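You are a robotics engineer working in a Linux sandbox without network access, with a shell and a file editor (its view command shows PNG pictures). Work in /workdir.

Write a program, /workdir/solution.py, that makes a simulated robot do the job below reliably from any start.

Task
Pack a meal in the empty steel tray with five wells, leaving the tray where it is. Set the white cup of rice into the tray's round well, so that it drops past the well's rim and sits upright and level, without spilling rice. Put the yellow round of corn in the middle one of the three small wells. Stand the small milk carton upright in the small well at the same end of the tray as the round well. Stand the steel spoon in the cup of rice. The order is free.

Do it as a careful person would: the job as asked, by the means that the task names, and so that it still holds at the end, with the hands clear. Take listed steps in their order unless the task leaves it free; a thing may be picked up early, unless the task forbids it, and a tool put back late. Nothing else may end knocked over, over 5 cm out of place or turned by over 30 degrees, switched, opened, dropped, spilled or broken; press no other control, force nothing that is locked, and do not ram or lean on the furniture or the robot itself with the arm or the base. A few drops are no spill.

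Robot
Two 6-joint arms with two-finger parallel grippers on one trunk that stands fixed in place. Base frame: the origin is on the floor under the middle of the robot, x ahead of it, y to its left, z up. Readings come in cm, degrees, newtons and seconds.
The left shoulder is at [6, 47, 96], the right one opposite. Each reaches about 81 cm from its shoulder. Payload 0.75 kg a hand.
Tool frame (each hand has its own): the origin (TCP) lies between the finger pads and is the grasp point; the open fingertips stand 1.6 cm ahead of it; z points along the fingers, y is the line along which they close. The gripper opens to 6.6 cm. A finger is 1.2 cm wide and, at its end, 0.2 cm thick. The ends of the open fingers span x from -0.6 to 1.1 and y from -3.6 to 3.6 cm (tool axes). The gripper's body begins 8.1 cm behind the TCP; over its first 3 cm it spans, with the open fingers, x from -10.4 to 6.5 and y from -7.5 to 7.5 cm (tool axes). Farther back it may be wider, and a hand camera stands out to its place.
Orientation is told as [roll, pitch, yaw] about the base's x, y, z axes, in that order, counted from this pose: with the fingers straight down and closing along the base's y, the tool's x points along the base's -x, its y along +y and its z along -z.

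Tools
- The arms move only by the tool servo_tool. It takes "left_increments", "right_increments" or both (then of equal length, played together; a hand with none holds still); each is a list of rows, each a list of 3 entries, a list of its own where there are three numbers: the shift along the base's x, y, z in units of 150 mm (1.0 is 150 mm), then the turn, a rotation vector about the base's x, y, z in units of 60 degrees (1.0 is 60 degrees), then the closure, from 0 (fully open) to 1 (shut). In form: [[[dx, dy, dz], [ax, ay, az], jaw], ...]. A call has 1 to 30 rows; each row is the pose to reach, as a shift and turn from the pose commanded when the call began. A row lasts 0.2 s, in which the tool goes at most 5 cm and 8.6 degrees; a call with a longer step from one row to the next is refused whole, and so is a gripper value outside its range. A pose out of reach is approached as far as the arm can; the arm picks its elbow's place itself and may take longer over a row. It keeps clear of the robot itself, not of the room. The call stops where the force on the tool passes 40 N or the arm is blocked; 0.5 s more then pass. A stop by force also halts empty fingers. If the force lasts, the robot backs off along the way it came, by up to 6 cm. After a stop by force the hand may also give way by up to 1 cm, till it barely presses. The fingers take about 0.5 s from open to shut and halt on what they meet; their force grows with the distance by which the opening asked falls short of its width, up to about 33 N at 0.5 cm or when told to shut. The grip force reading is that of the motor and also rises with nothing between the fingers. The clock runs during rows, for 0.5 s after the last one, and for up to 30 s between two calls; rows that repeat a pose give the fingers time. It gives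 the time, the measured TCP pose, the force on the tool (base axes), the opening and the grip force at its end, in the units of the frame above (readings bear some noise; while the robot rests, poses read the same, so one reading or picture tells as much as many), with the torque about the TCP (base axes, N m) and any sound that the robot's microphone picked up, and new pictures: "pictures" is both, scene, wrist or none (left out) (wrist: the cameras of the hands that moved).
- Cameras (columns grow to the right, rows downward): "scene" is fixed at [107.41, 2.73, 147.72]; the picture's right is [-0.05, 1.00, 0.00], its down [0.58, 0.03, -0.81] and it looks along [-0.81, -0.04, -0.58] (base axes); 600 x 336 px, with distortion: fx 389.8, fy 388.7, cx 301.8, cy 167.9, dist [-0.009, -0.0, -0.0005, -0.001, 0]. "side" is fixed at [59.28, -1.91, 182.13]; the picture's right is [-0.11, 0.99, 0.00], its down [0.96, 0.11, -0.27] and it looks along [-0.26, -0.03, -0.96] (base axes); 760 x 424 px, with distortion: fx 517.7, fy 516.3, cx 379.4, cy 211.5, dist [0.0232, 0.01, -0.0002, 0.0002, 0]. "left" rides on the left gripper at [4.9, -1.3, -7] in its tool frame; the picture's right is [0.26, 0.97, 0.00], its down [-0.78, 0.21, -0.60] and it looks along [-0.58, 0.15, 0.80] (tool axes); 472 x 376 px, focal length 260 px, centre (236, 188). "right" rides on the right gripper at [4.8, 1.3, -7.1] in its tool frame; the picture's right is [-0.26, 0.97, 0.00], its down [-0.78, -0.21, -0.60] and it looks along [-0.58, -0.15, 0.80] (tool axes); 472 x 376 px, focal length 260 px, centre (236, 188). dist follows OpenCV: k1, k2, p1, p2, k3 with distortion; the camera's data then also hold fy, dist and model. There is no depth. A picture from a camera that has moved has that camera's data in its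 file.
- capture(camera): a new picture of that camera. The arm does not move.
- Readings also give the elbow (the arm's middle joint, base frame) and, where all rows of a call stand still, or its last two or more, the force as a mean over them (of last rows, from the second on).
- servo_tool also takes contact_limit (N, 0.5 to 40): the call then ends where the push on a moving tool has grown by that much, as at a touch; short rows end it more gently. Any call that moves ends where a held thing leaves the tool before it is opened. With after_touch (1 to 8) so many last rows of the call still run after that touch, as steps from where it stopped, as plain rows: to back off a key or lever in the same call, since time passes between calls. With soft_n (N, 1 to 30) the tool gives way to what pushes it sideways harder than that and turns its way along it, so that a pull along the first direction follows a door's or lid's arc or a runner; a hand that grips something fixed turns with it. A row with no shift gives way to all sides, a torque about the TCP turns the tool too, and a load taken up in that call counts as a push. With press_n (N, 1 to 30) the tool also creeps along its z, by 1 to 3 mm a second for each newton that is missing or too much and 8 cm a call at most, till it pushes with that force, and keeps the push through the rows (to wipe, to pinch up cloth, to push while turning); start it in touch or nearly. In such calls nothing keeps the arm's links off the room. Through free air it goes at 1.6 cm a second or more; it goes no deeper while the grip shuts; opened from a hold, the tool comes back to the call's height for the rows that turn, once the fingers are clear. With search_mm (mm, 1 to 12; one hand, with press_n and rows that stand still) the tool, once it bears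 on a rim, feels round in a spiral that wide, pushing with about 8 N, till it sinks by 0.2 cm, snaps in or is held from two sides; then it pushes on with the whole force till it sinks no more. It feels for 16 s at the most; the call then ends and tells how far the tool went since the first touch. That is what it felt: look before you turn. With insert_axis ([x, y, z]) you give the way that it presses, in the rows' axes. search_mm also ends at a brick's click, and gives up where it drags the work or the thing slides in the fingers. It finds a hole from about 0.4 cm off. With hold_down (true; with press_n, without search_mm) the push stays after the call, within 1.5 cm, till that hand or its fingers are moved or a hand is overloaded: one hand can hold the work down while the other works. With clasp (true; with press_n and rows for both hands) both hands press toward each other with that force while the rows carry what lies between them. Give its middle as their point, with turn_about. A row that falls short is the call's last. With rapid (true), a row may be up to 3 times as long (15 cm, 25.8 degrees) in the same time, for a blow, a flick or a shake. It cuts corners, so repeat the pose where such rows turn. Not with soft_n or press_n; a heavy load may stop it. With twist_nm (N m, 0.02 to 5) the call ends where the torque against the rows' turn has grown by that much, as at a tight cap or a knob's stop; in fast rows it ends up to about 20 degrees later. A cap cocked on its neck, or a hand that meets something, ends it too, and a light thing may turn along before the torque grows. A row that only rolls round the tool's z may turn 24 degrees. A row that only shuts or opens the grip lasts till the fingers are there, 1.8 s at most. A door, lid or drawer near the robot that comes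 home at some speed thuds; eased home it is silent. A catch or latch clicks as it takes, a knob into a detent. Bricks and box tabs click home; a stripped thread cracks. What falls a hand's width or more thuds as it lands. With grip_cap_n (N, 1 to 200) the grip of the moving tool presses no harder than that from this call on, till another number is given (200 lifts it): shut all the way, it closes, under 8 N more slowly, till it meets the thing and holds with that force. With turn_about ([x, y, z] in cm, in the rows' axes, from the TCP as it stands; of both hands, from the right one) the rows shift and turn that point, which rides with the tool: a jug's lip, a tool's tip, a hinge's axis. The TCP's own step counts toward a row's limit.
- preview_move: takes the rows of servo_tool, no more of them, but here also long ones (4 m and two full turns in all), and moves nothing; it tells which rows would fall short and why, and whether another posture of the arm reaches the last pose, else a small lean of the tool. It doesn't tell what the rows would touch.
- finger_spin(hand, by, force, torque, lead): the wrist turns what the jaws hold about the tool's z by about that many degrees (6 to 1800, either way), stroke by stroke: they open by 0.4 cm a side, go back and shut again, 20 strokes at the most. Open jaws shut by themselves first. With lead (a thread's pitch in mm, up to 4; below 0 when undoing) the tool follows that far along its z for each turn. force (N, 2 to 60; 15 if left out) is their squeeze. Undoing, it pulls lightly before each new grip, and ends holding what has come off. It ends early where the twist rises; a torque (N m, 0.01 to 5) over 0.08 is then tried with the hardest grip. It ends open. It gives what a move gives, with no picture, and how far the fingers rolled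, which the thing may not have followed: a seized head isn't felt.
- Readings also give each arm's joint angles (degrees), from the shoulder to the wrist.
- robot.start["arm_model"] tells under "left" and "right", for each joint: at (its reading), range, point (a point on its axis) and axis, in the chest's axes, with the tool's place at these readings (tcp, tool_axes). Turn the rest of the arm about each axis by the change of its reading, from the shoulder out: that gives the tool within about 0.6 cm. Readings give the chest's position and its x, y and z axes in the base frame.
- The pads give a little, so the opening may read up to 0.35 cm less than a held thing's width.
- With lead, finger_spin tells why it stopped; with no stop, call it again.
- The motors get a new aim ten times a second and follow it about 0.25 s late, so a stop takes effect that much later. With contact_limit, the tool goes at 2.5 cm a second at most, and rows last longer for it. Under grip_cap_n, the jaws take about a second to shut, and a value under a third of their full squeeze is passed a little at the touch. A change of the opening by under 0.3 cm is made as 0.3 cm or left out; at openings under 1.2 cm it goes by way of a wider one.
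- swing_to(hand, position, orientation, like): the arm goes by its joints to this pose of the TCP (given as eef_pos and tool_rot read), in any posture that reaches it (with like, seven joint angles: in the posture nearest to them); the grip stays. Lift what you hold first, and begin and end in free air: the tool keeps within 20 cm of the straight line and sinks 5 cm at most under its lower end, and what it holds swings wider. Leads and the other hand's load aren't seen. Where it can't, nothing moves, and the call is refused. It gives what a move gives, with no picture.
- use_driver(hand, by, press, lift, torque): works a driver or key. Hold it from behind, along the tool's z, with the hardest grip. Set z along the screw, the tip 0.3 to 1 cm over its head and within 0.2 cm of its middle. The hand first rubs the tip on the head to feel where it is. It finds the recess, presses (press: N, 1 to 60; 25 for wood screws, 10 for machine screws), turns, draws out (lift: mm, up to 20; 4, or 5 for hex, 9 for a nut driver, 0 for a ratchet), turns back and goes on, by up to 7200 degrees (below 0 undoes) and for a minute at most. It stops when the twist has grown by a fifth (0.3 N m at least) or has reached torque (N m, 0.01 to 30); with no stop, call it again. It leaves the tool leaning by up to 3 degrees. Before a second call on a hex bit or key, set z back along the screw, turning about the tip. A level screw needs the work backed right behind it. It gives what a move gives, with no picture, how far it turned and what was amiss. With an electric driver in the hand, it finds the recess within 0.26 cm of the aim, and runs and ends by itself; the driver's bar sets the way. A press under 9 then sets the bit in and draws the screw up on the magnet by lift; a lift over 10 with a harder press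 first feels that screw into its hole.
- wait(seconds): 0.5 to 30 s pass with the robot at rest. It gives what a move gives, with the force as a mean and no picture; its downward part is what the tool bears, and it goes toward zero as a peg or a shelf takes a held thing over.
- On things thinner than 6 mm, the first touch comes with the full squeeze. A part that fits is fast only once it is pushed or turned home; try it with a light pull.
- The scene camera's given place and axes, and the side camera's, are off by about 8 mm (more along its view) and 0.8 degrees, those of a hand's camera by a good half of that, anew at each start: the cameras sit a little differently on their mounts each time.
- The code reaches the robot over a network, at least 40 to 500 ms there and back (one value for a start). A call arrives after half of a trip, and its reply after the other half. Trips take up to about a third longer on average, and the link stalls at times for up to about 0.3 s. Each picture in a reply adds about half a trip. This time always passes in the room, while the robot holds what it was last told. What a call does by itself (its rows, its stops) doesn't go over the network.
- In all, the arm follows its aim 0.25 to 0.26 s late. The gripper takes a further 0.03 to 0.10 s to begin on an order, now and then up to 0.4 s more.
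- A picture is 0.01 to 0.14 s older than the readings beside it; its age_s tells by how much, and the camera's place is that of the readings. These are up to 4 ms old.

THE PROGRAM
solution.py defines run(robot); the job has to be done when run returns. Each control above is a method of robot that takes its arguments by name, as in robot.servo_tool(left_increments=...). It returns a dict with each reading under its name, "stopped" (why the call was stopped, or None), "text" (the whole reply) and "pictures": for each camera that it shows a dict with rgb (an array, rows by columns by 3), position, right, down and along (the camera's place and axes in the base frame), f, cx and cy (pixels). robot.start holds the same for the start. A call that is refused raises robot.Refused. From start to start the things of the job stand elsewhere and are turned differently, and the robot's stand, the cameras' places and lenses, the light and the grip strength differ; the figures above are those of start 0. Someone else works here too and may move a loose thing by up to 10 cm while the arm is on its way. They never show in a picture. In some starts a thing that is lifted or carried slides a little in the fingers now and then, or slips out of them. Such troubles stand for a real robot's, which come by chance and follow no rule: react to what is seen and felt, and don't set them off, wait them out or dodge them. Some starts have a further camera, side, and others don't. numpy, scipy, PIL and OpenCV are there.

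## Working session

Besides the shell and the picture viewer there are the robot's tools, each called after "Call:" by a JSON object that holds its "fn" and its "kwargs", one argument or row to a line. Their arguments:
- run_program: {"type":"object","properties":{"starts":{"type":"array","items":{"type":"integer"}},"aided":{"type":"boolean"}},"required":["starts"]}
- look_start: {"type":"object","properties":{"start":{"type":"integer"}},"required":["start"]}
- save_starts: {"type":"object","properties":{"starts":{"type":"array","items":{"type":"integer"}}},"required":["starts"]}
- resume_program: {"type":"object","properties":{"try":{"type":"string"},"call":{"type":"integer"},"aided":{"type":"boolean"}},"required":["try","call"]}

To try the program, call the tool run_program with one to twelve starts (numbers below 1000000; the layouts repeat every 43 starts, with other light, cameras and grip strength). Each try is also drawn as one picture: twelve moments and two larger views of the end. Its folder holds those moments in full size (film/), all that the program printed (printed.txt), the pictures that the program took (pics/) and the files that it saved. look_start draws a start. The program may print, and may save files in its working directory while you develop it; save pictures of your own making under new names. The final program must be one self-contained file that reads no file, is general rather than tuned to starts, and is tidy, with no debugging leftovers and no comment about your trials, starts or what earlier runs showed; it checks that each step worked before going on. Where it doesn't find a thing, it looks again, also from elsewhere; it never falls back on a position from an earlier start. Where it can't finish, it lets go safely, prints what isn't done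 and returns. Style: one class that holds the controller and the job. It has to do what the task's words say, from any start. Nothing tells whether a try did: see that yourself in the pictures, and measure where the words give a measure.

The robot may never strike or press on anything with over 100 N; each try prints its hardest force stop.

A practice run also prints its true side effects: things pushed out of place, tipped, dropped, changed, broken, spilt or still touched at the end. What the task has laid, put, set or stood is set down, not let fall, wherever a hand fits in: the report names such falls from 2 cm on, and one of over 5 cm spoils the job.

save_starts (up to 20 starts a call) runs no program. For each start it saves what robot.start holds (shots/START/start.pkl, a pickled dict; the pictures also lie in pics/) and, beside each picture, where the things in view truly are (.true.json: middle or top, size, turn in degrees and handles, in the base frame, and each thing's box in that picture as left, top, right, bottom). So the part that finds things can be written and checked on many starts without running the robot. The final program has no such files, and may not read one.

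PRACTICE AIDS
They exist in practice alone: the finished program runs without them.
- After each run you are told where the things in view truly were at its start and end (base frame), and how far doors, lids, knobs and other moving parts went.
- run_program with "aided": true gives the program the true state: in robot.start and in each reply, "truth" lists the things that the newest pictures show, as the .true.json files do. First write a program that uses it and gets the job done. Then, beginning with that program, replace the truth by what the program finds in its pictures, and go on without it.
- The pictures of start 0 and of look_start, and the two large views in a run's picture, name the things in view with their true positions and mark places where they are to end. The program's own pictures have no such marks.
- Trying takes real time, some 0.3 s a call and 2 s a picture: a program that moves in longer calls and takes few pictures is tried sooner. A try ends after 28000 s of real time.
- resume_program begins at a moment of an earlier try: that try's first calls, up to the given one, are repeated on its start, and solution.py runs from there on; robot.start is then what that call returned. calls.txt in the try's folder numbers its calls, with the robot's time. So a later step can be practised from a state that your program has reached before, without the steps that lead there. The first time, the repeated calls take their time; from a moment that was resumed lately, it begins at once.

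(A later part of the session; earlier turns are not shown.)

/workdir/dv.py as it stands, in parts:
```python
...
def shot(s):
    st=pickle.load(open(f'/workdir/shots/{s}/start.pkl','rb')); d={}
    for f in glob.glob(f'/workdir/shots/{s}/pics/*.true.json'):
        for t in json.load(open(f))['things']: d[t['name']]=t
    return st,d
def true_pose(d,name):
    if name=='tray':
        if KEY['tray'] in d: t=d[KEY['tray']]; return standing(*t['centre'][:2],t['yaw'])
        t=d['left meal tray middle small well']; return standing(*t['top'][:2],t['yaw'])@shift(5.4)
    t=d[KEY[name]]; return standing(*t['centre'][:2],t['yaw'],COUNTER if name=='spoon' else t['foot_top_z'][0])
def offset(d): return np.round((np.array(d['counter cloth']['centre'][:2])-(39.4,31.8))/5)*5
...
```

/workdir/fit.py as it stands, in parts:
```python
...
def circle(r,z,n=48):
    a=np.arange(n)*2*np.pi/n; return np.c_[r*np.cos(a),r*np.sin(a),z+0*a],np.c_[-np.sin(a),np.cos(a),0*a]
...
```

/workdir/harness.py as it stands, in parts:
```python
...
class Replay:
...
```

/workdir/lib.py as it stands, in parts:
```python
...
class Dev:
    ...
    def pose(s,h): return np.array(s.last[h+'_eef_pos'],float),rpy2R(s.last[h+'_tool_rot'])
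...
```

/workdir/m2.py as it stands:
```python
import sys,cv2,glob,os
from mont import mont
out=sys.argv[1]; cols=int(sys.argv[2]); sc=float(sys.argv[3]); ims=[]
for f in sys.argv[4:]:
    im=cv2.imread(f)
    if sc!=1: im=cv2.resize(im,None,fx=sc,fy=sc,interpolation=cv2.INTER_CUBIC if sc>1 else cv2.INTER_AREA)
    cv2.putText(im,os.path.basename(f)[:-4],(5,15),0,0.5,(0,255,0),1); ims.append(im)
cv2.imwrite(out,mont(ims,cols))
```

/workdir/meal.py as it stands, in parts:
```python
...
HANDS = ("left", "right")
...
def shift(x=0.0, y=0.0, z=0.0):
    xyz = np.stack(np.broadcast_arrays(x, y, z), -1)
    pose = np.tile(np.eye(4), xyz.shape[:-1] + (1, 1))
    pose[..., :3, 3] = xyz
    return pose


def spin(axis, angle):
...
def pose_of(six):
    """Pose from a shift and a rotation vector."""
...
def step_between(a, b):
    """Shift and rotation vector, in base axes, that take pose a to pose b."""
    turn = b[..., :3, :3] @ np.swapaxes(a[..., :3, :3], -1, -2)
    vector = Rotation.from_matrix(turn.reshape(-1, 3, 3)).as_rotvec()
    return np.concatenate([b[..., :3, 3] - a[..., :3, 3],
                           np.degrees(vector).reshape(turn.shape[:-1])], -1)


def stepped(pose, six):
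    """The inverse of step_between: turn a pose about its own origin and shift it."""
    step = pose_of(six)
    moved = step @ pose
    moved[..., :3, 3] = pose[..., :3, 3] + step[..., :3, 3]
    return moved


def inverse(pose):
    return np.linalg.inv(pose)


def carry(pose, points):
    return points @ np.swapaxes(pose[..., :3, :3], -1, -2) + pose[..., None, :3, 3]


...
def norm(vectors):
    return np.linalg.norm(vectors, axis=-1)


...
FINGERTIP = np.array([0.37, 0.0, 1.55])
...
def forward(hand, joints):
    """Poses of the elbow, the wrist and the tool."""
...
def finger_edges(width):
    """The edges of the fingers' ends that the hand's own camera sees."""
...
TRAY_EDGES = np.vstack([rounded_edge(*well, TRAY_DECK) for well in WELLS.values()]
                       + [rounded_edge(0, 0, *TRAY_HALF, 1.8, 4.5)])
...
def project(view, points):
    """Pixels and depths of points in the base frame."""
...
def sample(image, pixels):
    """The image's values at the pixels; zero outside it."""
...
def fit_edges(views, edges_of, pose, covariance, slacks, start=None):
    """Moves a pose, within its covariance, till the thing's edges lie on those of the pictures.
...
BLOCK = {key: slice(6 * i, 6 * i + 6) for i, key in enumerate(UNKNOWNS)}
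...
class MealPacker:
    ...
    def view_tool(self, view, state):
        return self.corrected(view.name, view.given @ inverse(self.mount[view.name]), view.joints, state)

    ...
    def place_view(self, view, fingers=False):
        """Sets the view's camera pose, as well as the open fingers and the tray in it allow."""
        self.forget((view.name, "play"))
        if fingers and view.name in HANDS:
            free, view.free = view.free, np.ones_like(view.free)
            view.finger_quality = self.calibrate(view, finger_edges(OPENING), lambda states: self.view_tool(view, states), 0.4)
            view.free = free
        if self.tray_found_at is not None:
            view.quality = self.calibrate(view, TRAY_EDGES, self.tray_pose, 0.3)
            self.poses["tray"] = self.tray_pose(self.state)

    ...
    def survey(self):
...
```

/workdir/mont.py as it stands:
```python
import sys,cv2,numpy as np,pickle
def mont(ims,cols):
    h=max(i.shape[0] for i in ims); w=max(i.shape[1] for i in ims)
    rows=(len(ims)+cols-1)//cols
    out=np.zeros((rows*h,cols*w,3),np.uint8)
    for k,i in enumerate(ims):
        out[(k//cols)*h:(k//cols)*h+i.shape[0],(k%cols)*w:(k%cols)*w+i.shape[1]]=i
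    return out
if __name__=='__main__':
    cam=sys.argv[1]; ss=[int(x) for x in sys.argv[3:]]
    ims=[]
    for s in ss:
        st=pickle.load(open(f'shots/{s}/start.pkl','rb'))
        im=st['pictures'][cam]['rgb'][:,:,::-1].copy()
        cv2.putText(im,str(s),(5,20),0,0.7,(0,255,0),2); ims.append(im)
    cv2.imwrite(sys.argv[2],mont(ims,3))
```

Call:
{"fn": "run_program", "kwargs": {
  "starts": [0,2,3,5,10,11],
  "aided": true
}}

```text
start 0: the program ran to its end; ended at 62 s after 28 calls; force stops 0; side effects: none; picture: runs/009_start0/film.png
truly, at the start (base frame, cm): rice measuring cup middle [43.6, -23.5, 88.5], turned -164.0 degrees; left meal tray round well top [50.5, -4.6, 85.3], turned -90.0 degrees; corn round middle [56.6, 24.4, 86.8], turned 75.0 degrees; left meal tray middle small well top [59.1, 5.4, 85.3], turned -90.0 degrees; small plain milk carton middle [35.4, 11.8, 89.7], turned 94.0 degrees; left meal tray corner well top [49.8, 5.4, 85.3], turned -90.0 degrees; tasting spoon middle [32.8, -7.6, 85.2], turned -113.0 degrees; counter cloth middle [39.4, 31.8, 85.1], its own corners [[49.5, 25.9, 85.1], [49.4, 26.1, 85.3], [29.4, 26.4, 85.2], [29.5, 26.1, 85.1]], 52% lying open; steel meal tray middle [59.1, 0.0, 87.3], turned -90.0 degrees
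truly, at the end (base frame, cm): rice measuring cup middle [43.6, -23.5, 88.5], turned -164.0 degrees; left meal tray round well top [50.5, -4.6, 85.3], turned -90.0 degrees; corn round middle [56.6, 24.4, 86.8], turned 75.0 degrees; left meal tray middle small well top [59.1, 5.4, 85.3], turned -90.0 degrees; small plain milk carton middle [35.4, 11.8, 89.7], turned 94.0 degrees; left meal tray corner well top [49.8, 5.4, 85.3], turned -90.0 degrees; tasting spoon middle [32.8, -7.6, 85.2], turned -113.0 degrees; counter cloth middle [39.4, 31.8, 85.1], its own corners [[49.5, 25.9, 85.1], [49.4, 26.1, 85.3], [29.4, 26.4, 85.2], [29.5, 26.1, 85.1]], 52% lying open; label printer start button middle [58.3, 40.0, 93.2], slid to -0.0 (shut 0.0, open 0.5); cup sealer lever middle [65.2, -45.0, 110.3], turned to -0.0 degrees (shut 0.0, open 63.0); cup sealer switch middle [48.7, -59.5, 89.0], turned to 0.0 degrees (shut 0.0, open 90.0)
truly, parts that move: label printer start button slides from 0 (shut) to 5 (open) mm: -0 at the start, -0 to -0 on the way, -0 at the end; cup sealer lever turns from 0 (shut) to 63 (open) degrees: -0 at the start, -0 to -0 on the way, -0 at the end; cup sealer switch turns from 0 (shut) to 90 (open) degrees: 0 at the start, 0 to 0 on the way, 0 at the end; packing counter third column first drawer slides from 0 (shut) to 432 (open) mm: 0 at the start, 0 to 0 on the way, 0 at the end

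start 2: the program ran to its end; ended at 60 s after 26 calls; force stops 0; side effects: none; picture: runs/009_start2/film.png
truly, at the start (base frame, cm): rice measuring cup middle [44.1, -33.7, 88.5], turned -169.0 degrees; left meal tray round well top [61.1, -10.6, 85.3], turned 3.0 degrees; corn round middle [47.8, 19.4, 86.8], turned 162.0 degrees; left meal tray middle small well top [50.7, -2.5, 85.3], turned 3.0 degrees; small plain milk carton middle [40.0, 6.8, 89.7], turned 158.0 degrees; left meal tray corner well top [51.2, -11.8, 85.3], turned 3.0 degrees; tasting spoon middle [37.9, -12.3, 85.2], turned -94.0 degrees; steel meal tray middle [56.1, -2.2, 87.3], turned 3.0 degrees; counter cloth middle [39.4, 31.8, 85.1], its own corners [[49.5, 25.9, 85.1], [49.4, 26.1, 85.3], [29.4, 26.4, 85.2], [29.5, 26.1, 85.1]], 52% lying open; cup sealer lever middle [65.2, -45.0, 110.3], turned to -0.0 degrees (shut 0.0, open 63.0)
truly, at the end (base frame, cm): rice measuring cup middle [44.1, -33.7, 88.5], turned -169.0 degrees; left meal tray round well top [61.1, -10.6, 85.3], turned 3.0 degrees; corn round middle [47.8, 19.4, 86.8], turned 162.0 degrees; left meal tray middle small well top [50.7, -2.5, 85.3], turned 3.0 degrees; small plain milk carton middle [40.0, 6.8, 89.7], turned 158.0 degrees; left meal tray corner well top [51.2, -11.8, 85.3], turned 3.0 degrees; tasting spoon middle [37.9, -12.3, 85.2], turned -94.0 degrees; counter cloth middle [39.4, 31.8, 85.1], its own corners [[49.5, 25.9, 85.1], [49.4, 26.1, 85.3], [29.4, 26.4, 85.2], [29.5, 26.1, 85.1]], 52% lying open; label printer start button middle [58.3, 40.0, 93.2], slid to -0.0 (shut 0.0, open 0.5); cup sealer lever middle [65.2, -45.0, 110.3], turned to -0.0 degrees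 (shut 0.0, open 63.0); cup sealer switch middle [48.7, -59.5, 89.0], turned to 0.0 degrees (shut 0.0, open 90.0)
truly, parts that move: cup sealer lever turns from 0 (shut) to 63 (open) degrees: -0 at the start, -0 to -0 on the way, -0 at the end; cup sealer switch turns from 0 (shut) to 90 (open) degrees: 0 at the start, 0 to 0 on the way, 0 at the end; label printer start button slides from 0 (shut) to 5 (open) mm: -0 at the start, -0 to -0 on the way, -0 at the end; packing counter third column first drawer slides from 0 (shut) to 432 (open) mm: 0 at the start, 0 to 0 on the way, 0 at the end; sealing film roll turns from 0 (shut) to 360 (open) degrees: 0 at the start, 0 to 0 on the way, 0 at the end

start 3: the program ran to its end; ended at 63 s after 27 calls; force stops 0; side effects: none; picture: runs/009_start3/film.png
truly, at the start (base frame, cm): rice measuring cup middle [43.4, -33.7, 88.5], turned -156.0 degrees; left meal tray round well top [52.7, 10.3, 85.3], turned -174.0 degrees; corn round middle [40.2, 18.7, 86.8], turned 89.0 degrees; left meal tray middle small well top [63.5, 2.8, 85.3], turned -174.0 degrees; small plain milk carton middle [33.9, 15.9, 89.7], turned -164.0 degrees; left meal tray corner well top [62.5, 12.0, 85.3], turned -174.0 degrees; tasting spoon middle [31.9, 2.7, 85.2], turned 79.0 degrees; counter cloth middle [39.4, 31.9, 85.1], its own corners [[49.5, 25.9, 85.1], [49.4, 26.1, 85.3], [29.4, 26.4, 85.2], [29.4, 26.1, 85.1]], 52% lying open; steel meal tray middle [58.1, 2.2, 87.3], turned -174.0 degrees
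truly, at the end (base frame, cm): rice measuring cup middle [43.4, -33.7, 88.5], turned -156.0 degrees; left meal tray round well top [52.7, 10.3, 85.3], turned -174.0 degrees; corn round middle [40.2, 18.7, 86.8], turned 89.0 degrees; left meal tray middle small well top [63.5, 2.8, 85.3], turned -174.0 degrees; small plain milk carton middle [33.9, 15.9, 89.7], turned -164.0 degrees; left meal tray corner well top [62.5, 12.0, 85.3], turned -174.0 degrees; tasting spoon middle [31.9, 2.7, 85.2], turned 79.0 degrees; counter cloth middle [39.4, 31.9, 85.1], its own corners [[49.5, 25.9, 85.1], [49.4, 26.1, 85.3], [29.4, 26.4, 85.2], [29.4, 26.1, 85.1]], 52% lying open; label printer start button middle [58.3, 40.0, 93.2], slid to -0.0 (shut 0.0, open 0.5); cup sealer lever middle [65.2, -45.0, 110.3], turned to -0.0 degrees (shut 0.0, open 63.0)
truly, parts that move: label printer start button slides from 0 (shut) to 5 (open) mm: -0 at the start, -0 to -0 on the way, -0 at the end; cup sealer lever turns from 0 (shut) to 63 (open) degrees: -0 at the start, -0 to -0 on the way, -0 at the end; packing counter third column first drawer slides from 0 (shut) to 432 (open) mm: 0 at the start, 0 to 0 on the way, 0 at the end; sealing film roll turns from 0 (shut) to 360 (open) degrees: 0 at the start, 0 to 0 on the way, 0 at the end

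start 5: the program ran to its end; ended at 62 s after 26 calls; force stops 0; side effects: none; picture: runs/009_start5/film.png
truly, at the start (base frame, cm): rice measuring cup middle [49.9, -42.5, 88.5], turned 178.0 degrees; left meal tray round well top [51.4, -16.3, 85.3], turned -90.0 degrees; corn round middle [50.2, 11.4, 86.8], turned 69.0 degrees; left meal tray middle small well top [60.0, -6.3, 85.3], turned -90.0 degrees; small plain milk carton middle [43.3, 8.6, 89.7], turned -12.0 degrees; left meal tray corner well top [50.7, -6.3, 85.3], turned -90.0 degrees; tasting spoon middle [38.3, -10.9, 85.2], turned -57.0 degrees; label printer start button middle [63.3, 40.0, 93.2], slid to -0.0 (shut 0.0, open 0.5); counter cloth middle [44.4, 31.8, 85.1], its own corners [[54.5, 25.9, 85.1], [54.4, 26.1, 85.3], [34.4, 26.4, 85.2], [34.5, 26.1, 85.1]], 52% lying open; steel meal tray middle [60.0, -11.7, 87.3], turned -90.0 degrees; cup sealer lever middle [70.2, -45.0, 110.3], turned to -0.0 degrees (shut 0.0, open 63.0)
truly, at the end (base frame, cm): rice measuring cup middle [49.9, -42.5, 88.5], turned 178.0 degrees; left meal tray round well top [51.4, -16.3, 85.3], turned -90.0 degrees; corn round middle [50.2, 11.4, 86.8], turned 69.0 degrees; left meal tray middle small well top [60.0, -6.3, 85.3], turned -90.0 degrees; small plain milk carton middle [43.3, 8.6, 89.7], turned -12.0 degrees; left meal tray corner well top [50.7, -6.3, 85.3], turned -90.0 degrees; tasting spoon middle [38.3, -10.9, 85.2], turned -57.0 degrees; counter cloth middle [44.4, 31.8, 85.1], its own corners [[54.5, 25.9, 85.1], [54.4, 26.1, 85.3], [34.4, 26.4, 85.2], [34.5, 26.1, 85.1]], 52% lying open; label printer start button middle [63.3, 40.0, 93.2], slid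 to -0.0 (shut 0.0, open 0.5)
truly, parts that move: label printer start button slides from 0 (shut) to 5 (open) mm: -0 at the start, -0 to -0 on the way, -0 at the end; cup sealer lever turns from 0 (shut) to 63 (open) degrees: -0 at the start, -0 to -0 on the way, -0 at the end; packing counter third column first drawer slides from 0 (shut) to 432 (open) mm: 0 at the start, 0 to 0 on the way, 0 at the end; cup sealer switch turns from 0 (shut) to 90 (open) degrees: 0 at the start, 0 to 0 on the way, 0 at the end; sealing film roll turns from 0 (shut) to 360 (open) degrees: 0 at the start, 0 to 0 on the way, 0 at the end

start 10: the program ran to its end; ended at 58 s after 27 calls; force stops 0; side effects: none; picture: runs/009_start10/film.png
truly, at the start (base frame, cm): rice measuring cup middle [38.1, -36.9, 88.5], turned 154.0 degrees; left meal tray round well top [69.6, -13.1, 85.3], turned 80.0 degrees; corn round middle [54.7, 13.7, 86.8], turned -76.0 degrees; left meal tray middle small well top [59.4, -21.5, 85.3], turned 80.0 degrees; small plain milk carton middle [36.7, 4.1, 89.7], turned -66.0 degrees; left meal tray corner well top [68.6, -23.1, 85.3], turned 80.0 degrees; tasting spoon middle [35.1, -12.4, 85.2], turned -85.0 degrees; steel meal tray middle [60.3, -16.2, 87.3], turned 80.0 degrees; cup sealer lever middle [65.2, -45.0, 110.3], turned to -0.0 degrees (shut 0.0, open 63.0); counter cloth middle [39.4, 31.8, 85.1], its own corners [[49.5, 25.9, 85.1], [49.4, 26.1, 85.3], [29.4, 26.4, 85.2], [29.5, 26.1, 85.1]], 52% lying open; cup sealer switch middle [48.7, -59.5, 89.0], turned to 0.0 degrees (shut 0.0, open 90.0)
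truly, at the end (base frame, cm): rice measuring cup middle [38.1, -36.9, 88.5], turned 154.0 degrees; left meal tray round well top [69.6, -13.1, 85.3], turned 80.0 degrees; corn round middle [54.7, 13.7, 86.8], turned -76.0 degrees; left meal tray middle small well top [59.4, -21.5, 85.3], turned 80.0 degrees; small plain milk carton middle [36.7, 4.1, 89.7], turned -66.0 degrees; left meal tray corner well top [68.6, -23.1, 85.3], turned 80.0 degrees; tasting spoon middle [35.1, -12.4, 85.2], turned -85.0 degrees; counter cloth middle [39.4, 31.8, 85.1], its own corners [[49.5, 25.9, 85.1], [49.4, 26.1, 85.3], [29.4, 26.4, 85.2], [29.5, 26.1, 85.1]], 52% lying open; label printer start button middle [58.3, 40.0, 93.2], slid to -0.0 (shut 0.0, open 0.5); cup sealer lever middle [65.2, -45.0, 110.3], turned to -0.0 degrees (shut 0.0, open 63.0); cup sealer switch middle [48.7, -59.5, 89.0], turned to 0.0 degrees (shut 0.0, open 90.0)
truly, parts that move: cup sealer lever turns from 0 (shut) to 63 (open) degrees: -0 at the start, -0 to -0 on the way, -0 at the end; cup sealer switch turns from 0 (shut) to 90 (open) degrees: 0 at the start, 0 to 0 on the way, 0 at the end; label printer start button slides from 0 (shut) to 5 (open) mm: -0 at the start, -0 to -0 on the way, -0 at the end; packing counter third column first drawer slides from 0 (shut) to 432 (open) mm: 0 at the start, 0 to 0 on the way, 0 at the end; sealing film roll turns from 0 (shut) to 360 (open) degrees: 0 at the start, 0 to 0 on the way, 0 at the end

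start 11: the program ran to its end; ended at 55 s after 27 calls; force stops 0; side effects: none; picture: runs/009_start11/film.png
truly, at the start (base frame, cm): rice measuring cup middle [36.4, -23.7, 88.5], turned -100.0 degrees; left meal tray round well top [40.0, -4.6, 85.3], turned -90.0 degrees; corn round middle [41.9, 18.0, 86.8], turned 104.0 degrees; left meal tray middle small well top [48.6, 5.4, 85.3], turned -90.0 degrees; small plain milk carton middle [34.6, 15.8, 89.7], turned 28.0 degrees; left meal tray corner well top [39.3, 5.4, 85.3], turned -90.0 degrees; tasting spoon middle [35.9, -14.3, 85.2], turned 176.0 degrees; steel meal tray middle [48.6, 0.0, 87.3], turned -90.0 degrees; counter cloth middle [39.4, 31.8, 85.1], its own corners [[49.5, 25.9, 85.1], [49.4, 26.1, 85.3], [29.4, 26.4, 85.2], [29.5, 26.1, 85.1]], 52% lying open; cup sealer lever middle [65.2, -45.0, 110.3], turned to -0.0 degrees (shut 0.0, open 63.0)
truly, at the end (base frame, cm): rice measuring cup middle [36.4, -23.7, 88.5], turned -100.0 degrees; left meal tray round well top [40.0, -4.6, 85.3], turned -90.0 degrees; corn round middle [41.9, 18.0, 86.8], turned 104.0 degrees; left meal tray middle small well top [48.6, 5.4, 85.3], turned -90.0 degrees; small plain milk carton middle [34.6, 15.8, 89.7], turned 28.0 degrees; left meal tray corner well top [39.3, 5.4, 85.3], turned -90.0 degrees; tasting spoon middle [35.9, -14.3, 85.2], turned 176.0 degrees; counter cloth middle [39.4, 31.8, 85.1], its own corners [[49.5, 25.9, 85.1], [49.4, 26.1, 85.3], [29.4, 26.4, 85.2], [29.5, 26.1, 85.1]], 52% lying open; label printer start button middle [58.3, 40.0, 93.2], slid to -0.0 (shut 0.0, open 0.5); cup sealer lever middle [65.2, -45.0, 110.3], turned to -0.0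 degrees (shut 0.0, open 63.0); cup sealer switch middle [48.7, -59.5, 89.0], turned to 0.0 degrees (shut 0.0, open 90.0)
truly, parts that move: cup sealer lever turns from 0 (shut) to 63 (open) degrees: -0 at the start, -0 to -0 on the way, -0 at the end; label printer start button slides from 0 (shut) to 5 (open) mm: -0 at the start, -0 to -0 on the way, -0 at the end; cup sealer switch turns from 0 (shut) to 90 (open) degrees: 0 at the start, 0 to 0 on the way, 0 at the end; packing counter third column first drawer slides from 0 (shut) to 432 (open) mm: 0 at the start, 0 to 0 on the way, 0 at the end
```

```bash
cd /workdir; cat >> dv.py <<'E'
import harness
def replay(run,drop=()):
    r=harness.Replay(run,drop); m=MealPacker(r); return r,m,m.survey()
def srun(run): return int(run.split('start')[1])
E
cat > t13.py <<'E'
from dv import *
import sys
for run in sorted(glob.glob('runs/009*')):
    r,m,vs=replay(run); d=shot(srun(run)%43)[1]
    print(run[5:],'tray',step_between(true_pose(d,'tray'),m.poses['tray'])[[0,1,5]],'st',m.station[:2]-offset(d)-(50.5,-34),'q',np.array([v.quality or 0 for v in vs]),'fq',min(getattr(v,'finger_quality',1) for v in vs).round(2),'\n    sur',np.array([v.surprise for v in vs]),np.array([m.state[BLOCK[h,'joints']] for h in HANDS]).ravel())
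    pickle.dump((m.poses,m.station,vs),open(f'/tmp/sv{srun(run)}.pkl','wb'))
E
python t13.py; python m2.py v/a.png 4 0.8 $(ls runs/009_start5/pics/*{left,right}.png | grep -v /000)
```

```text
009_start0 tray [0.56 0.15 0.1 ] st [-0.5 -2. ] q [0.58 0.69 0.7  0.7  0.72 0.66 0.   0.71 0.71 0.7  0.75 0.76] fq 0.63 
    sur [0.91 0.1  0.68 0.57 1.26 1.96 0.15 0.64 1.16 1.62 1.1  0.98] [-1.01 -0.19  0.05  1.84 -0.61  2.33 -1.19 -0.52  0.39  3.35 -1.6   1.81]
009_start10 tray [0.93 0.18 0.8 ] st [-0.5 -1. ] q [0.7  0.77 0.67 0.67 0.75 0.75 0.59 0.   0.66 0.73 0.64 0.67] fq 0.67 
    sur [0.3  0.43 0.55 1.02 1.01 0.67 1.34 0.13 1.76 1.63 1.28 1.59] [-1.11 -0.57  0.83  2.59 -2.24 -1.9   0.2   0.07 -0.23 -0.25 -2.23  1.44]
009_start11 tray [ 0.34  0.08 -0.12] st [0.5 0. ] q [0.71 0.68 0.75 0.79 0.65 0.78 0.8  0.   0.69 0.77 0.72 0.66] fq 0.66 
    sur [0.35 0.29 0.29 0.5  0.54 0.65 0.47 0.18 1.1  1.01 0.81 0.9 ] [ 0.86 -0.06 -0.08 -2.48 -0.76 -1.28  0.66  0.53 -0.86 -1.47 -0.45 -0.12]
009_start2 tray [0.4  0.97 0.38] st [ 0.5 -2. ] q [0.75 0.73 0.72 0.67 0.69 0.78 0.73 0.82 0.73 0.68 0.68 0.85] fq 0.63 
    sur [0.28 0.48 0.59 1.09 0.92 1.02 1.88 0.7  1.   1.   1.93 1.04] [-0.8   0.9  -1.03 -1.51  2.72  1.91  0.27  0.31 -0.72  1.68 -1.78 -3.22]
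009_start3 tray [ 0.78  0.16 -0.21] st [ 1.5 -2. ] q [0.63 0.79 0.68 0.65 0.7  0.7  0.8  0.   0.73 0.69 0.64 0.  ] fq 0.67 
    sur [0.71 0.64 0.76 0.69 0.71 0.39 1.25 0.16 0.83 1.12 1.08 0.12] [-1.42  0.36 -1.14  2.91 -0.11 -0.71 -0.84  0.21 -0.67  1.9  -0.72 -0.57]
009_start5 tray [0.79 0.57 0.31] st [ 1.5 -1. ] q [0.58 0.59 0.51 0.67 0.64 0.58 0.6  0.   0.64 0.74 0.71 0.74] fq 0.72 
    sur [0.17 2.21 1.19 0.43 1.22 2.12 1.99 0.17 1.06 2.29 0.82 0.68] [-0.29  0.34 -1.82 -0.01  0.36  3.73  0.4   0.57 -1.17 -0.22 -1.71 -0.86]
```

View /workdir/v/a.png

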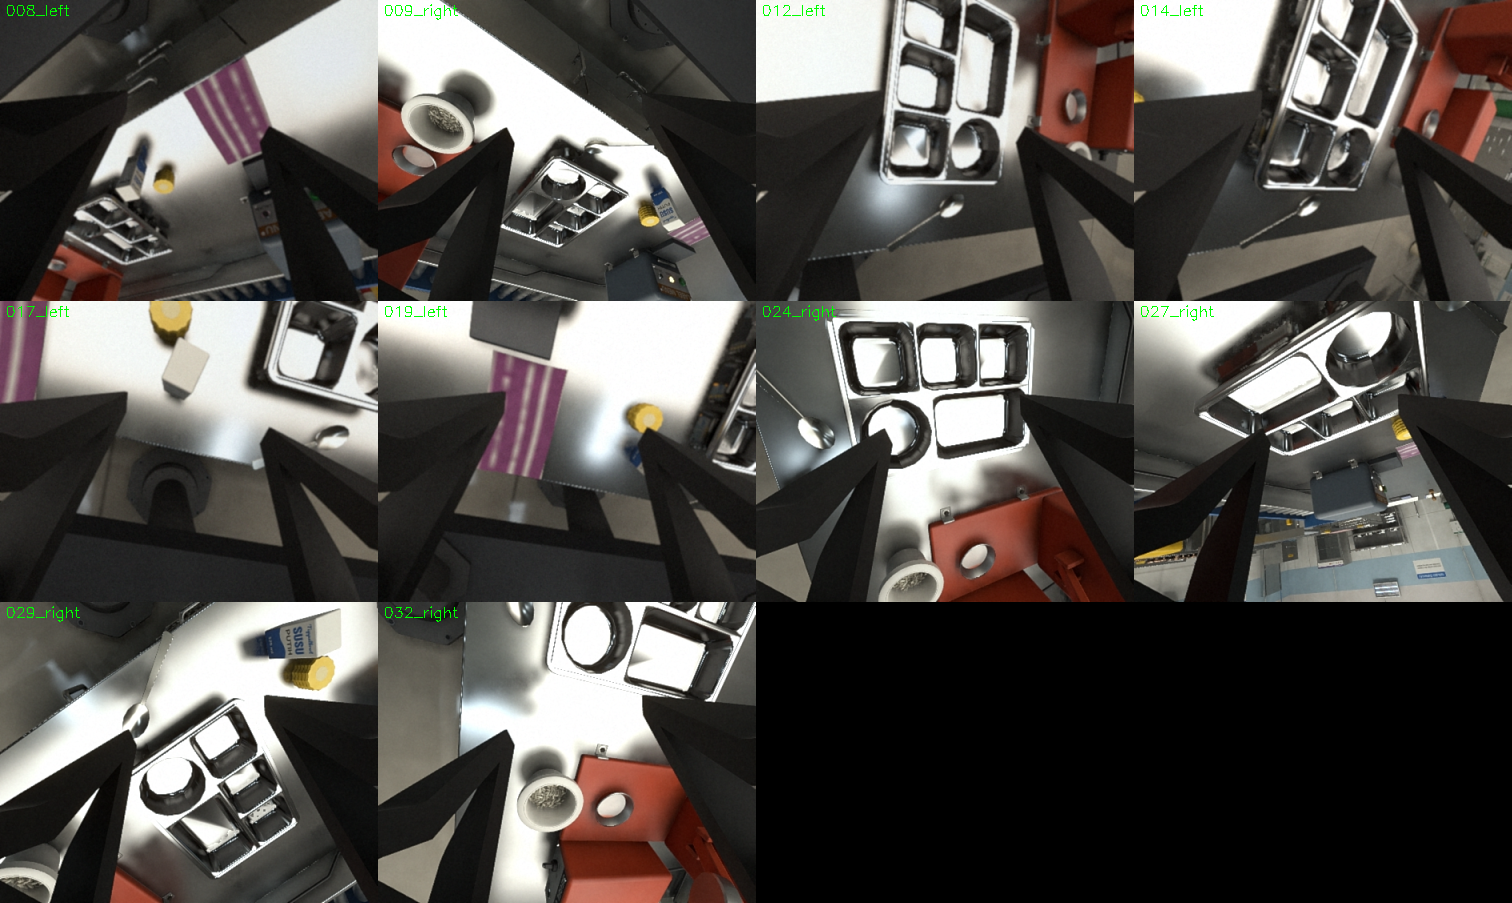

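```bash
cd /workdir; cat > t14.py <<'E'
from dv import *
import sys
from scipy.optimize import least_squares
import copy
runs=sorted(glob.glob('runs/009*'))
if not os.path.exists('/tmp/meas.pkl'):
    M=[]
    for run in runs:
        r,m,vs=replay(run); d=shot(srun(run)%43)[1]; T=m.poses['tray']; W=np.diag([1,1,1,2,2,2.])**2
        for v in vs:
            if v.name in HANDS:
                tool=m.view_tool(v,m.state); f=v.free; v.free=np.ones_like(f)
                x,C=fit_edges([v],lambda *a:finger_edges(6.6),tool,W,(.06,.04,.04)); v.free=f
                e=dict(run=run,h=v.name,q=v.joints,read=v.given@inverse(m.mount[v.name]),mount=m.mount[v.name],true=true_pose(d,'tray'),pose=v.pose,F=(stepped(tool,x),np.linalg.inv(C)-np.linalg.inv(W)))
                if v.quality and v.in_sight>0.5:
                    x,C=fit_edges([v],lambda *a:TRAY_EDGES,T,W,(.1,.06,.04,.04)); e['T']=(stepped(T,x),np.linalg.inv(C)-np.linalg.inv(W))
                M.append(e)
    pickle.dump(M,open('/tmp/meas.pkl','wb'))
M=pickle.load(open('/tmp/meas.pkl','rb'))
def torque(h,q):
    def U(q):
        e,w,t=forward(h,q); return 0.4*e[2,3]+0.5*(e[2,3]+w[2,3])*0.9+1.2*(0.5*w[2,3]+0.5*t[2,3])+0.3*e[2,3]
    return np.array([(U(q+0.1*np.eye(6)[k])-U(q))/np.radians(0.1) for k in range(6)])/100*9.8
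for e in M: e['tau']=torque(e['h'],e['q'])
print('tau',np.array([e['tau'] for e in M]).mean(0),np.array([e['tau'] for e in M]).std(0))
def resid(e,x,yaw,g):
    h=e['h']; dq=x[:6]-e['tau']*np.r_[0,g[0],g[1],g[2],g[2],0]
    tool=forward(h,e['q']+dq)[2]@inverse(forward(h,e['q'])[2])@e['read']
    cam=tool@shift(*FINGERTIP)@pose_of(x[6:])@shift(*-FINGERTIP)@e['mount']
    A=e['pose']@inverse(cam); out=[]
    P,I=e['F']; out.append(np.linalg.cholesky(I+1e-6*np.eye(6)).T@step_between(P,A@tool@shift(g[5],0,g[6]))*0.4)
    if 'T' in e:
        P,I=e['T']; Tt=e['true']@spin('z',yaw)@shift(0,0,g[3]); Pp=A@Tt
        dk=carry(P,np.array([[0,0,4.3]]))[0]; Pp=shift(*(g[4]*0.01*(dk-e['pose'][:3,3])))@Pp
        r=step_between(P,Pp); J=np.eye(6); a=P[:3,3]-(A@tool)[:3,3]; J[:3,3:]=np.radians(np.cross(np.eye(3),a).T)
        S=np.linalg.inv(I)+J@np.diag([.07]*3+[.15]*3)**2@J.T; out.append(np.linalg.cholesky(np.linalg.inv(S)).T@r)
    return np.concatenate(out)
def solve(free):
    def res(v):
        g=v[:7]; out=[g/np.where(free,[1,1,2,.5,2,.3,.3],1e-4)]
        for i,run in enumerate(runs):
            p=v[7+25*i:32+25*i]; out+=[p[:24]/np.tile([1,1,1,2,2.5,2,.4,.4,.4,.4,.4,.4],2),p[24:]/.3]
            for e in M:
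                if e['run']==run: k=12*(e['h']=='right'); out.append(resid(e,p[k:k+12],p[24],g))
        return np.concatenate(out)
    v=np.zeros(7+25*len(runs))
    for it in range(3):
        r=res(v); J=np.zeros((len(r),len(v))); rows=[]
        for k in range(7): J[:,k]=(res(v+1e-3*np.eye(len(v))[k])-r)/1e-3
        own=np.concatenate([np.full(7,-1)]+[np.full(25+sum(12 if 'T' in e else 6 for e in M if e['run']==run),i) for i,run in enumerate(runs)])
        for k in range(25):
            d=np.zeros(len(v)); d[7+k::25]=1e-3; col=(res(v+d)-r)/1e-3
            for i in range(len(runs)): J[own==i,7+25*i+k]=col[own==i]
        v-=np.linalg.lstsq(J,r,rcond=None)[0]
    sd=np.sqrt(np.diag(np.linalg.inv(J.T@J)))[:7]
    print(free,'chi2',round((res(v)**2).sum(),1),'n',len(r),'g',v[:7],'sd',sd); return v
for free in ([0]*7,[1,1,1,0,0,0,0],[0,0,0,1,1,0,0],[1]*7): v=solve(np.array(free))
X=v[7:].reshape(-1,25)[:,:24].reshape(-1,12); print(X); print(X.mean(0),X.std(0))
E
python t14.py
```

```text
tau [ 0.   -8.18 -5.02 -0.02 -0.25  0.  ] [0.   2.47 0.35 0.37 0.28 0.  ]
[0 0 0 0 0 0 0] chi2 676.0 n 775 g [ 0.  0.  0. -0.  0.  0. -0.] sd [0. 0. 0. 0. 0. 0. 0.]
[1 1 1 0 0 0 0] chi2 587.0 n 775 g [-0.02  0.12  0.63 -0.    0.    0.   -0.  ] sd [0.01 0.05 0.08 0.   0.   0.   0.  ]
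[0 0 0 1 1 0 0] chi2 633.1 n 775 g [-0.    0.    0.   -0.06  0.7  -0.   -0.  ] sd [0.   0.   0.   0.07 0.11 0.   0.  ]
[1 1 1 1 1 1 1] chi2 523.2 n 775 g [-0.02  0.04  0.22  0.26  0.3   0.09 -0.37] sd [0.01 0.06 0.1  0.09 0.15 0.04 0.06]
[[-0.59 -0.16  0.22  1.89 -0.74  2.45 -0.35 -0.14 -1.13 -0.18 -0.34 -0.08]
 [-1.03 -0.61  0.64  3.42 -1.52  1.92  0.22  0.71 -0.2  -0.08 -0.65 -0.2 ]
 [-0.53 -0.64  1.2   2.73 -2.42 -1.87  0.64  0.46 -1.06 -0.31 -0.28 -0.21]
 [ 0.45 -0.93  1.14 -0.19 -2.58  1.81 -0.1  -0.16  0.27 -0.51 -0.09  0.29]
 [ 1.27  0.18 -0.12 -2.52 -0.89 -0.93 -0.21 -0.12 -0.29  0.29 -0.2  -0.11]
 [ 0.79  0.65 -0.78 -1.41 -0.66  0.16  0.33 -0.59  0.14 -0.01  0.25  0.18]
 [ 0.15  1.9  -2.1  -1.44  2.46  2.07 -0.16 -0.44  0.04 -0.19 -0.06  0.14]
 [-0.05 -0.66  0.8   1.72 -2.17 -3.17 -0.34 -0.38 -0.28 -0.13 -0.58 -0.24]
 [-0.77  0.19 -0.66  2.82 -0.41 -0.34  0.19 -0.26 -0.88 -0.28 -0.25  0.29]
 [-0.44 -0.46  0.56  1.93 -1.1  -0.21  0.    0.26 -0.88 -0.71 -0.06  0.12]
 [ 0.49  1.08 -2.68  0.03  0.49  4.16 -0.07 -0.41 -0.39 -0.04  0.12 -0.18]
 [ 0.49 -0.53  0.86 -0.21 -2.37 -0.64  0.39 -0.33 -0.73 -0.18 -0.13  0.22]]
[ 0.02  0.   -0.08  0.73 -0.99  0.45  0.05 -0.12 -0.45 -0.2  -0.19  0.02] [0.67 0.81 1.21 1.86 1.38 1.98 0.3  0.38 0.45 0.24 0.25 0.2 ]
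```

```bash
cd /workdir; cat > t15.py <<'E'
from dv import *
ims=[]
acc=[]
for s in (0,2,3,5,10,11):
    poses,st,vs=pickle.load(open(f'/tmp/sv{s}.pkl','rb'))
    for v in vs:
        if v.name in HANDS and v.quality and v.in_sight>0.6 and norm(v.pose[:3,3]-poses['tray'][:3,3])<45:
            x,y=np.meshgrid(np.arange(-12,12,.04),np.arange(-16,16,.04),indexing='ij'); row=[]
            for z in (4.0,4.3):
                P=carry(poses['tray'],np.dstack([x,y,0*x+z]).reshape(-1,3)).reshape(*x.shape,3); q=project(v,P)[0]
                f=sample(v.free,q); row.append((np.sqrt(norm(sample(v.edges,q)))*f,f))
            acc.append(row)
print(len(acc))
for k in (0,1):
    m=sum(a[k][0] for a in acc)/sum(a[k][1] for a in acc); im=cv2.cvtColor(np.clip(m/m.max()*280,0,255).astype(np.uint8),cv2.COLOR_GRAY2BGR)
    for p in TRAY_EDGES: cv2.circle(im,(int(round((p[1]+16)/.04)),int(round((p[0]+12)/.04))),1,(0,0,255),-1)
    ims.append(im)
cv2.imwrite('v/a.png',mont(ims,2))
E
python t15.py
```

```text
28
```

View /workdir/v/a.png

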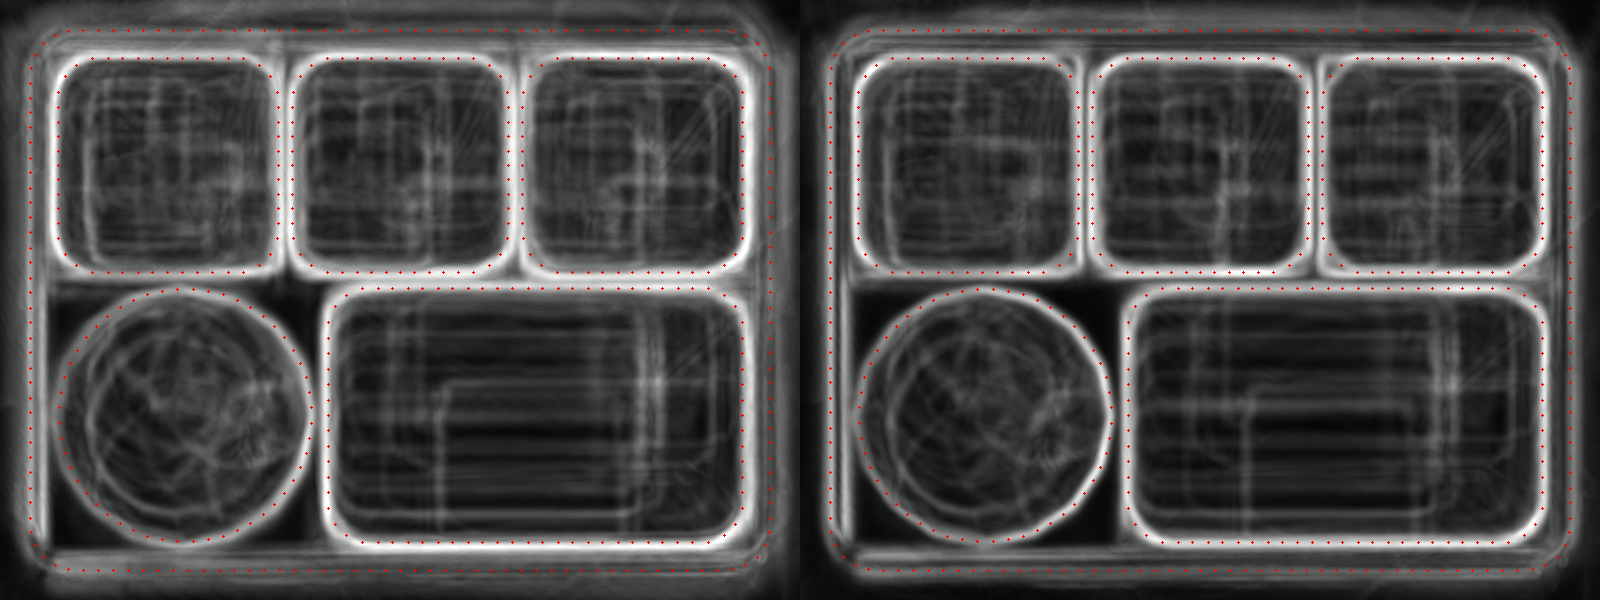

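```bash
cd /workdir; cat > t16.py <<'E'
from dv import *
ims=[]
def avg(name,z,w,h,res=0.04,far=42):
    num=0;den=1e-6;col=0
    for s in (0,2,3,5,10,11):
        poses,st,vs=pickle.load(open(f'/tmp/sv{s}.pkl','rb')); d=shot(s)[1]
        T=poses['tray']@inverse(true_pose(d,'tray'))@true_pose(d,name)
        for v in vs:
            if v.name in HANDS and norm(v.pose[:3,3]-T[:3,3])<far:
                y,x=np.meshgrid(np.arange(-h,h,res),np.arange(-w,w,res),indexing='ij')
                P=carry(T,np.dstack([x,y,0*x+z]).reshape(-1,3)).reshape(*x.shape,3); q=project(v,P)[0]
                f=sample(v.free,q); e=np.sqrt(norm(sample(v.edges,q))); num=num+e/(e+0.03)*f; den=den+f
    m=num/den; im=cv2.cvtColor(np.clip(m/m.max()*280,0,255).astype(np.uint8),cv2.COLOR_GRAY2BGR)
    for a in range(-8,9):
        for b in range(-6,7): cv2.circle(im,(int(round((a+w)/res)),int(round((b+h)/res))),1,(0,0,255),-1)
    cv2.putText(im,f'{name} {z}',(5,15),0,.5,(0,255,0)); return im
a=mont([avg('spoon',z,9,3) for z in (0.1,0.4,0.7)],3)
b=mont([avg('cup',7,6.5,6.5,.05),avg('cup',6.5,6.5,6.5,.05),avg('corn',3.6,3.9,3.9,.03),avg('carton',9.5,3.9,3.9,.03),avg('carton',9.0,3.9,3.9,.03)],5)
cv2.imwrite('v/a.png',np.vstack([a[:,:1300],b[:,:1300]]))
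E
python t16.py
```

```text
(no output)
```

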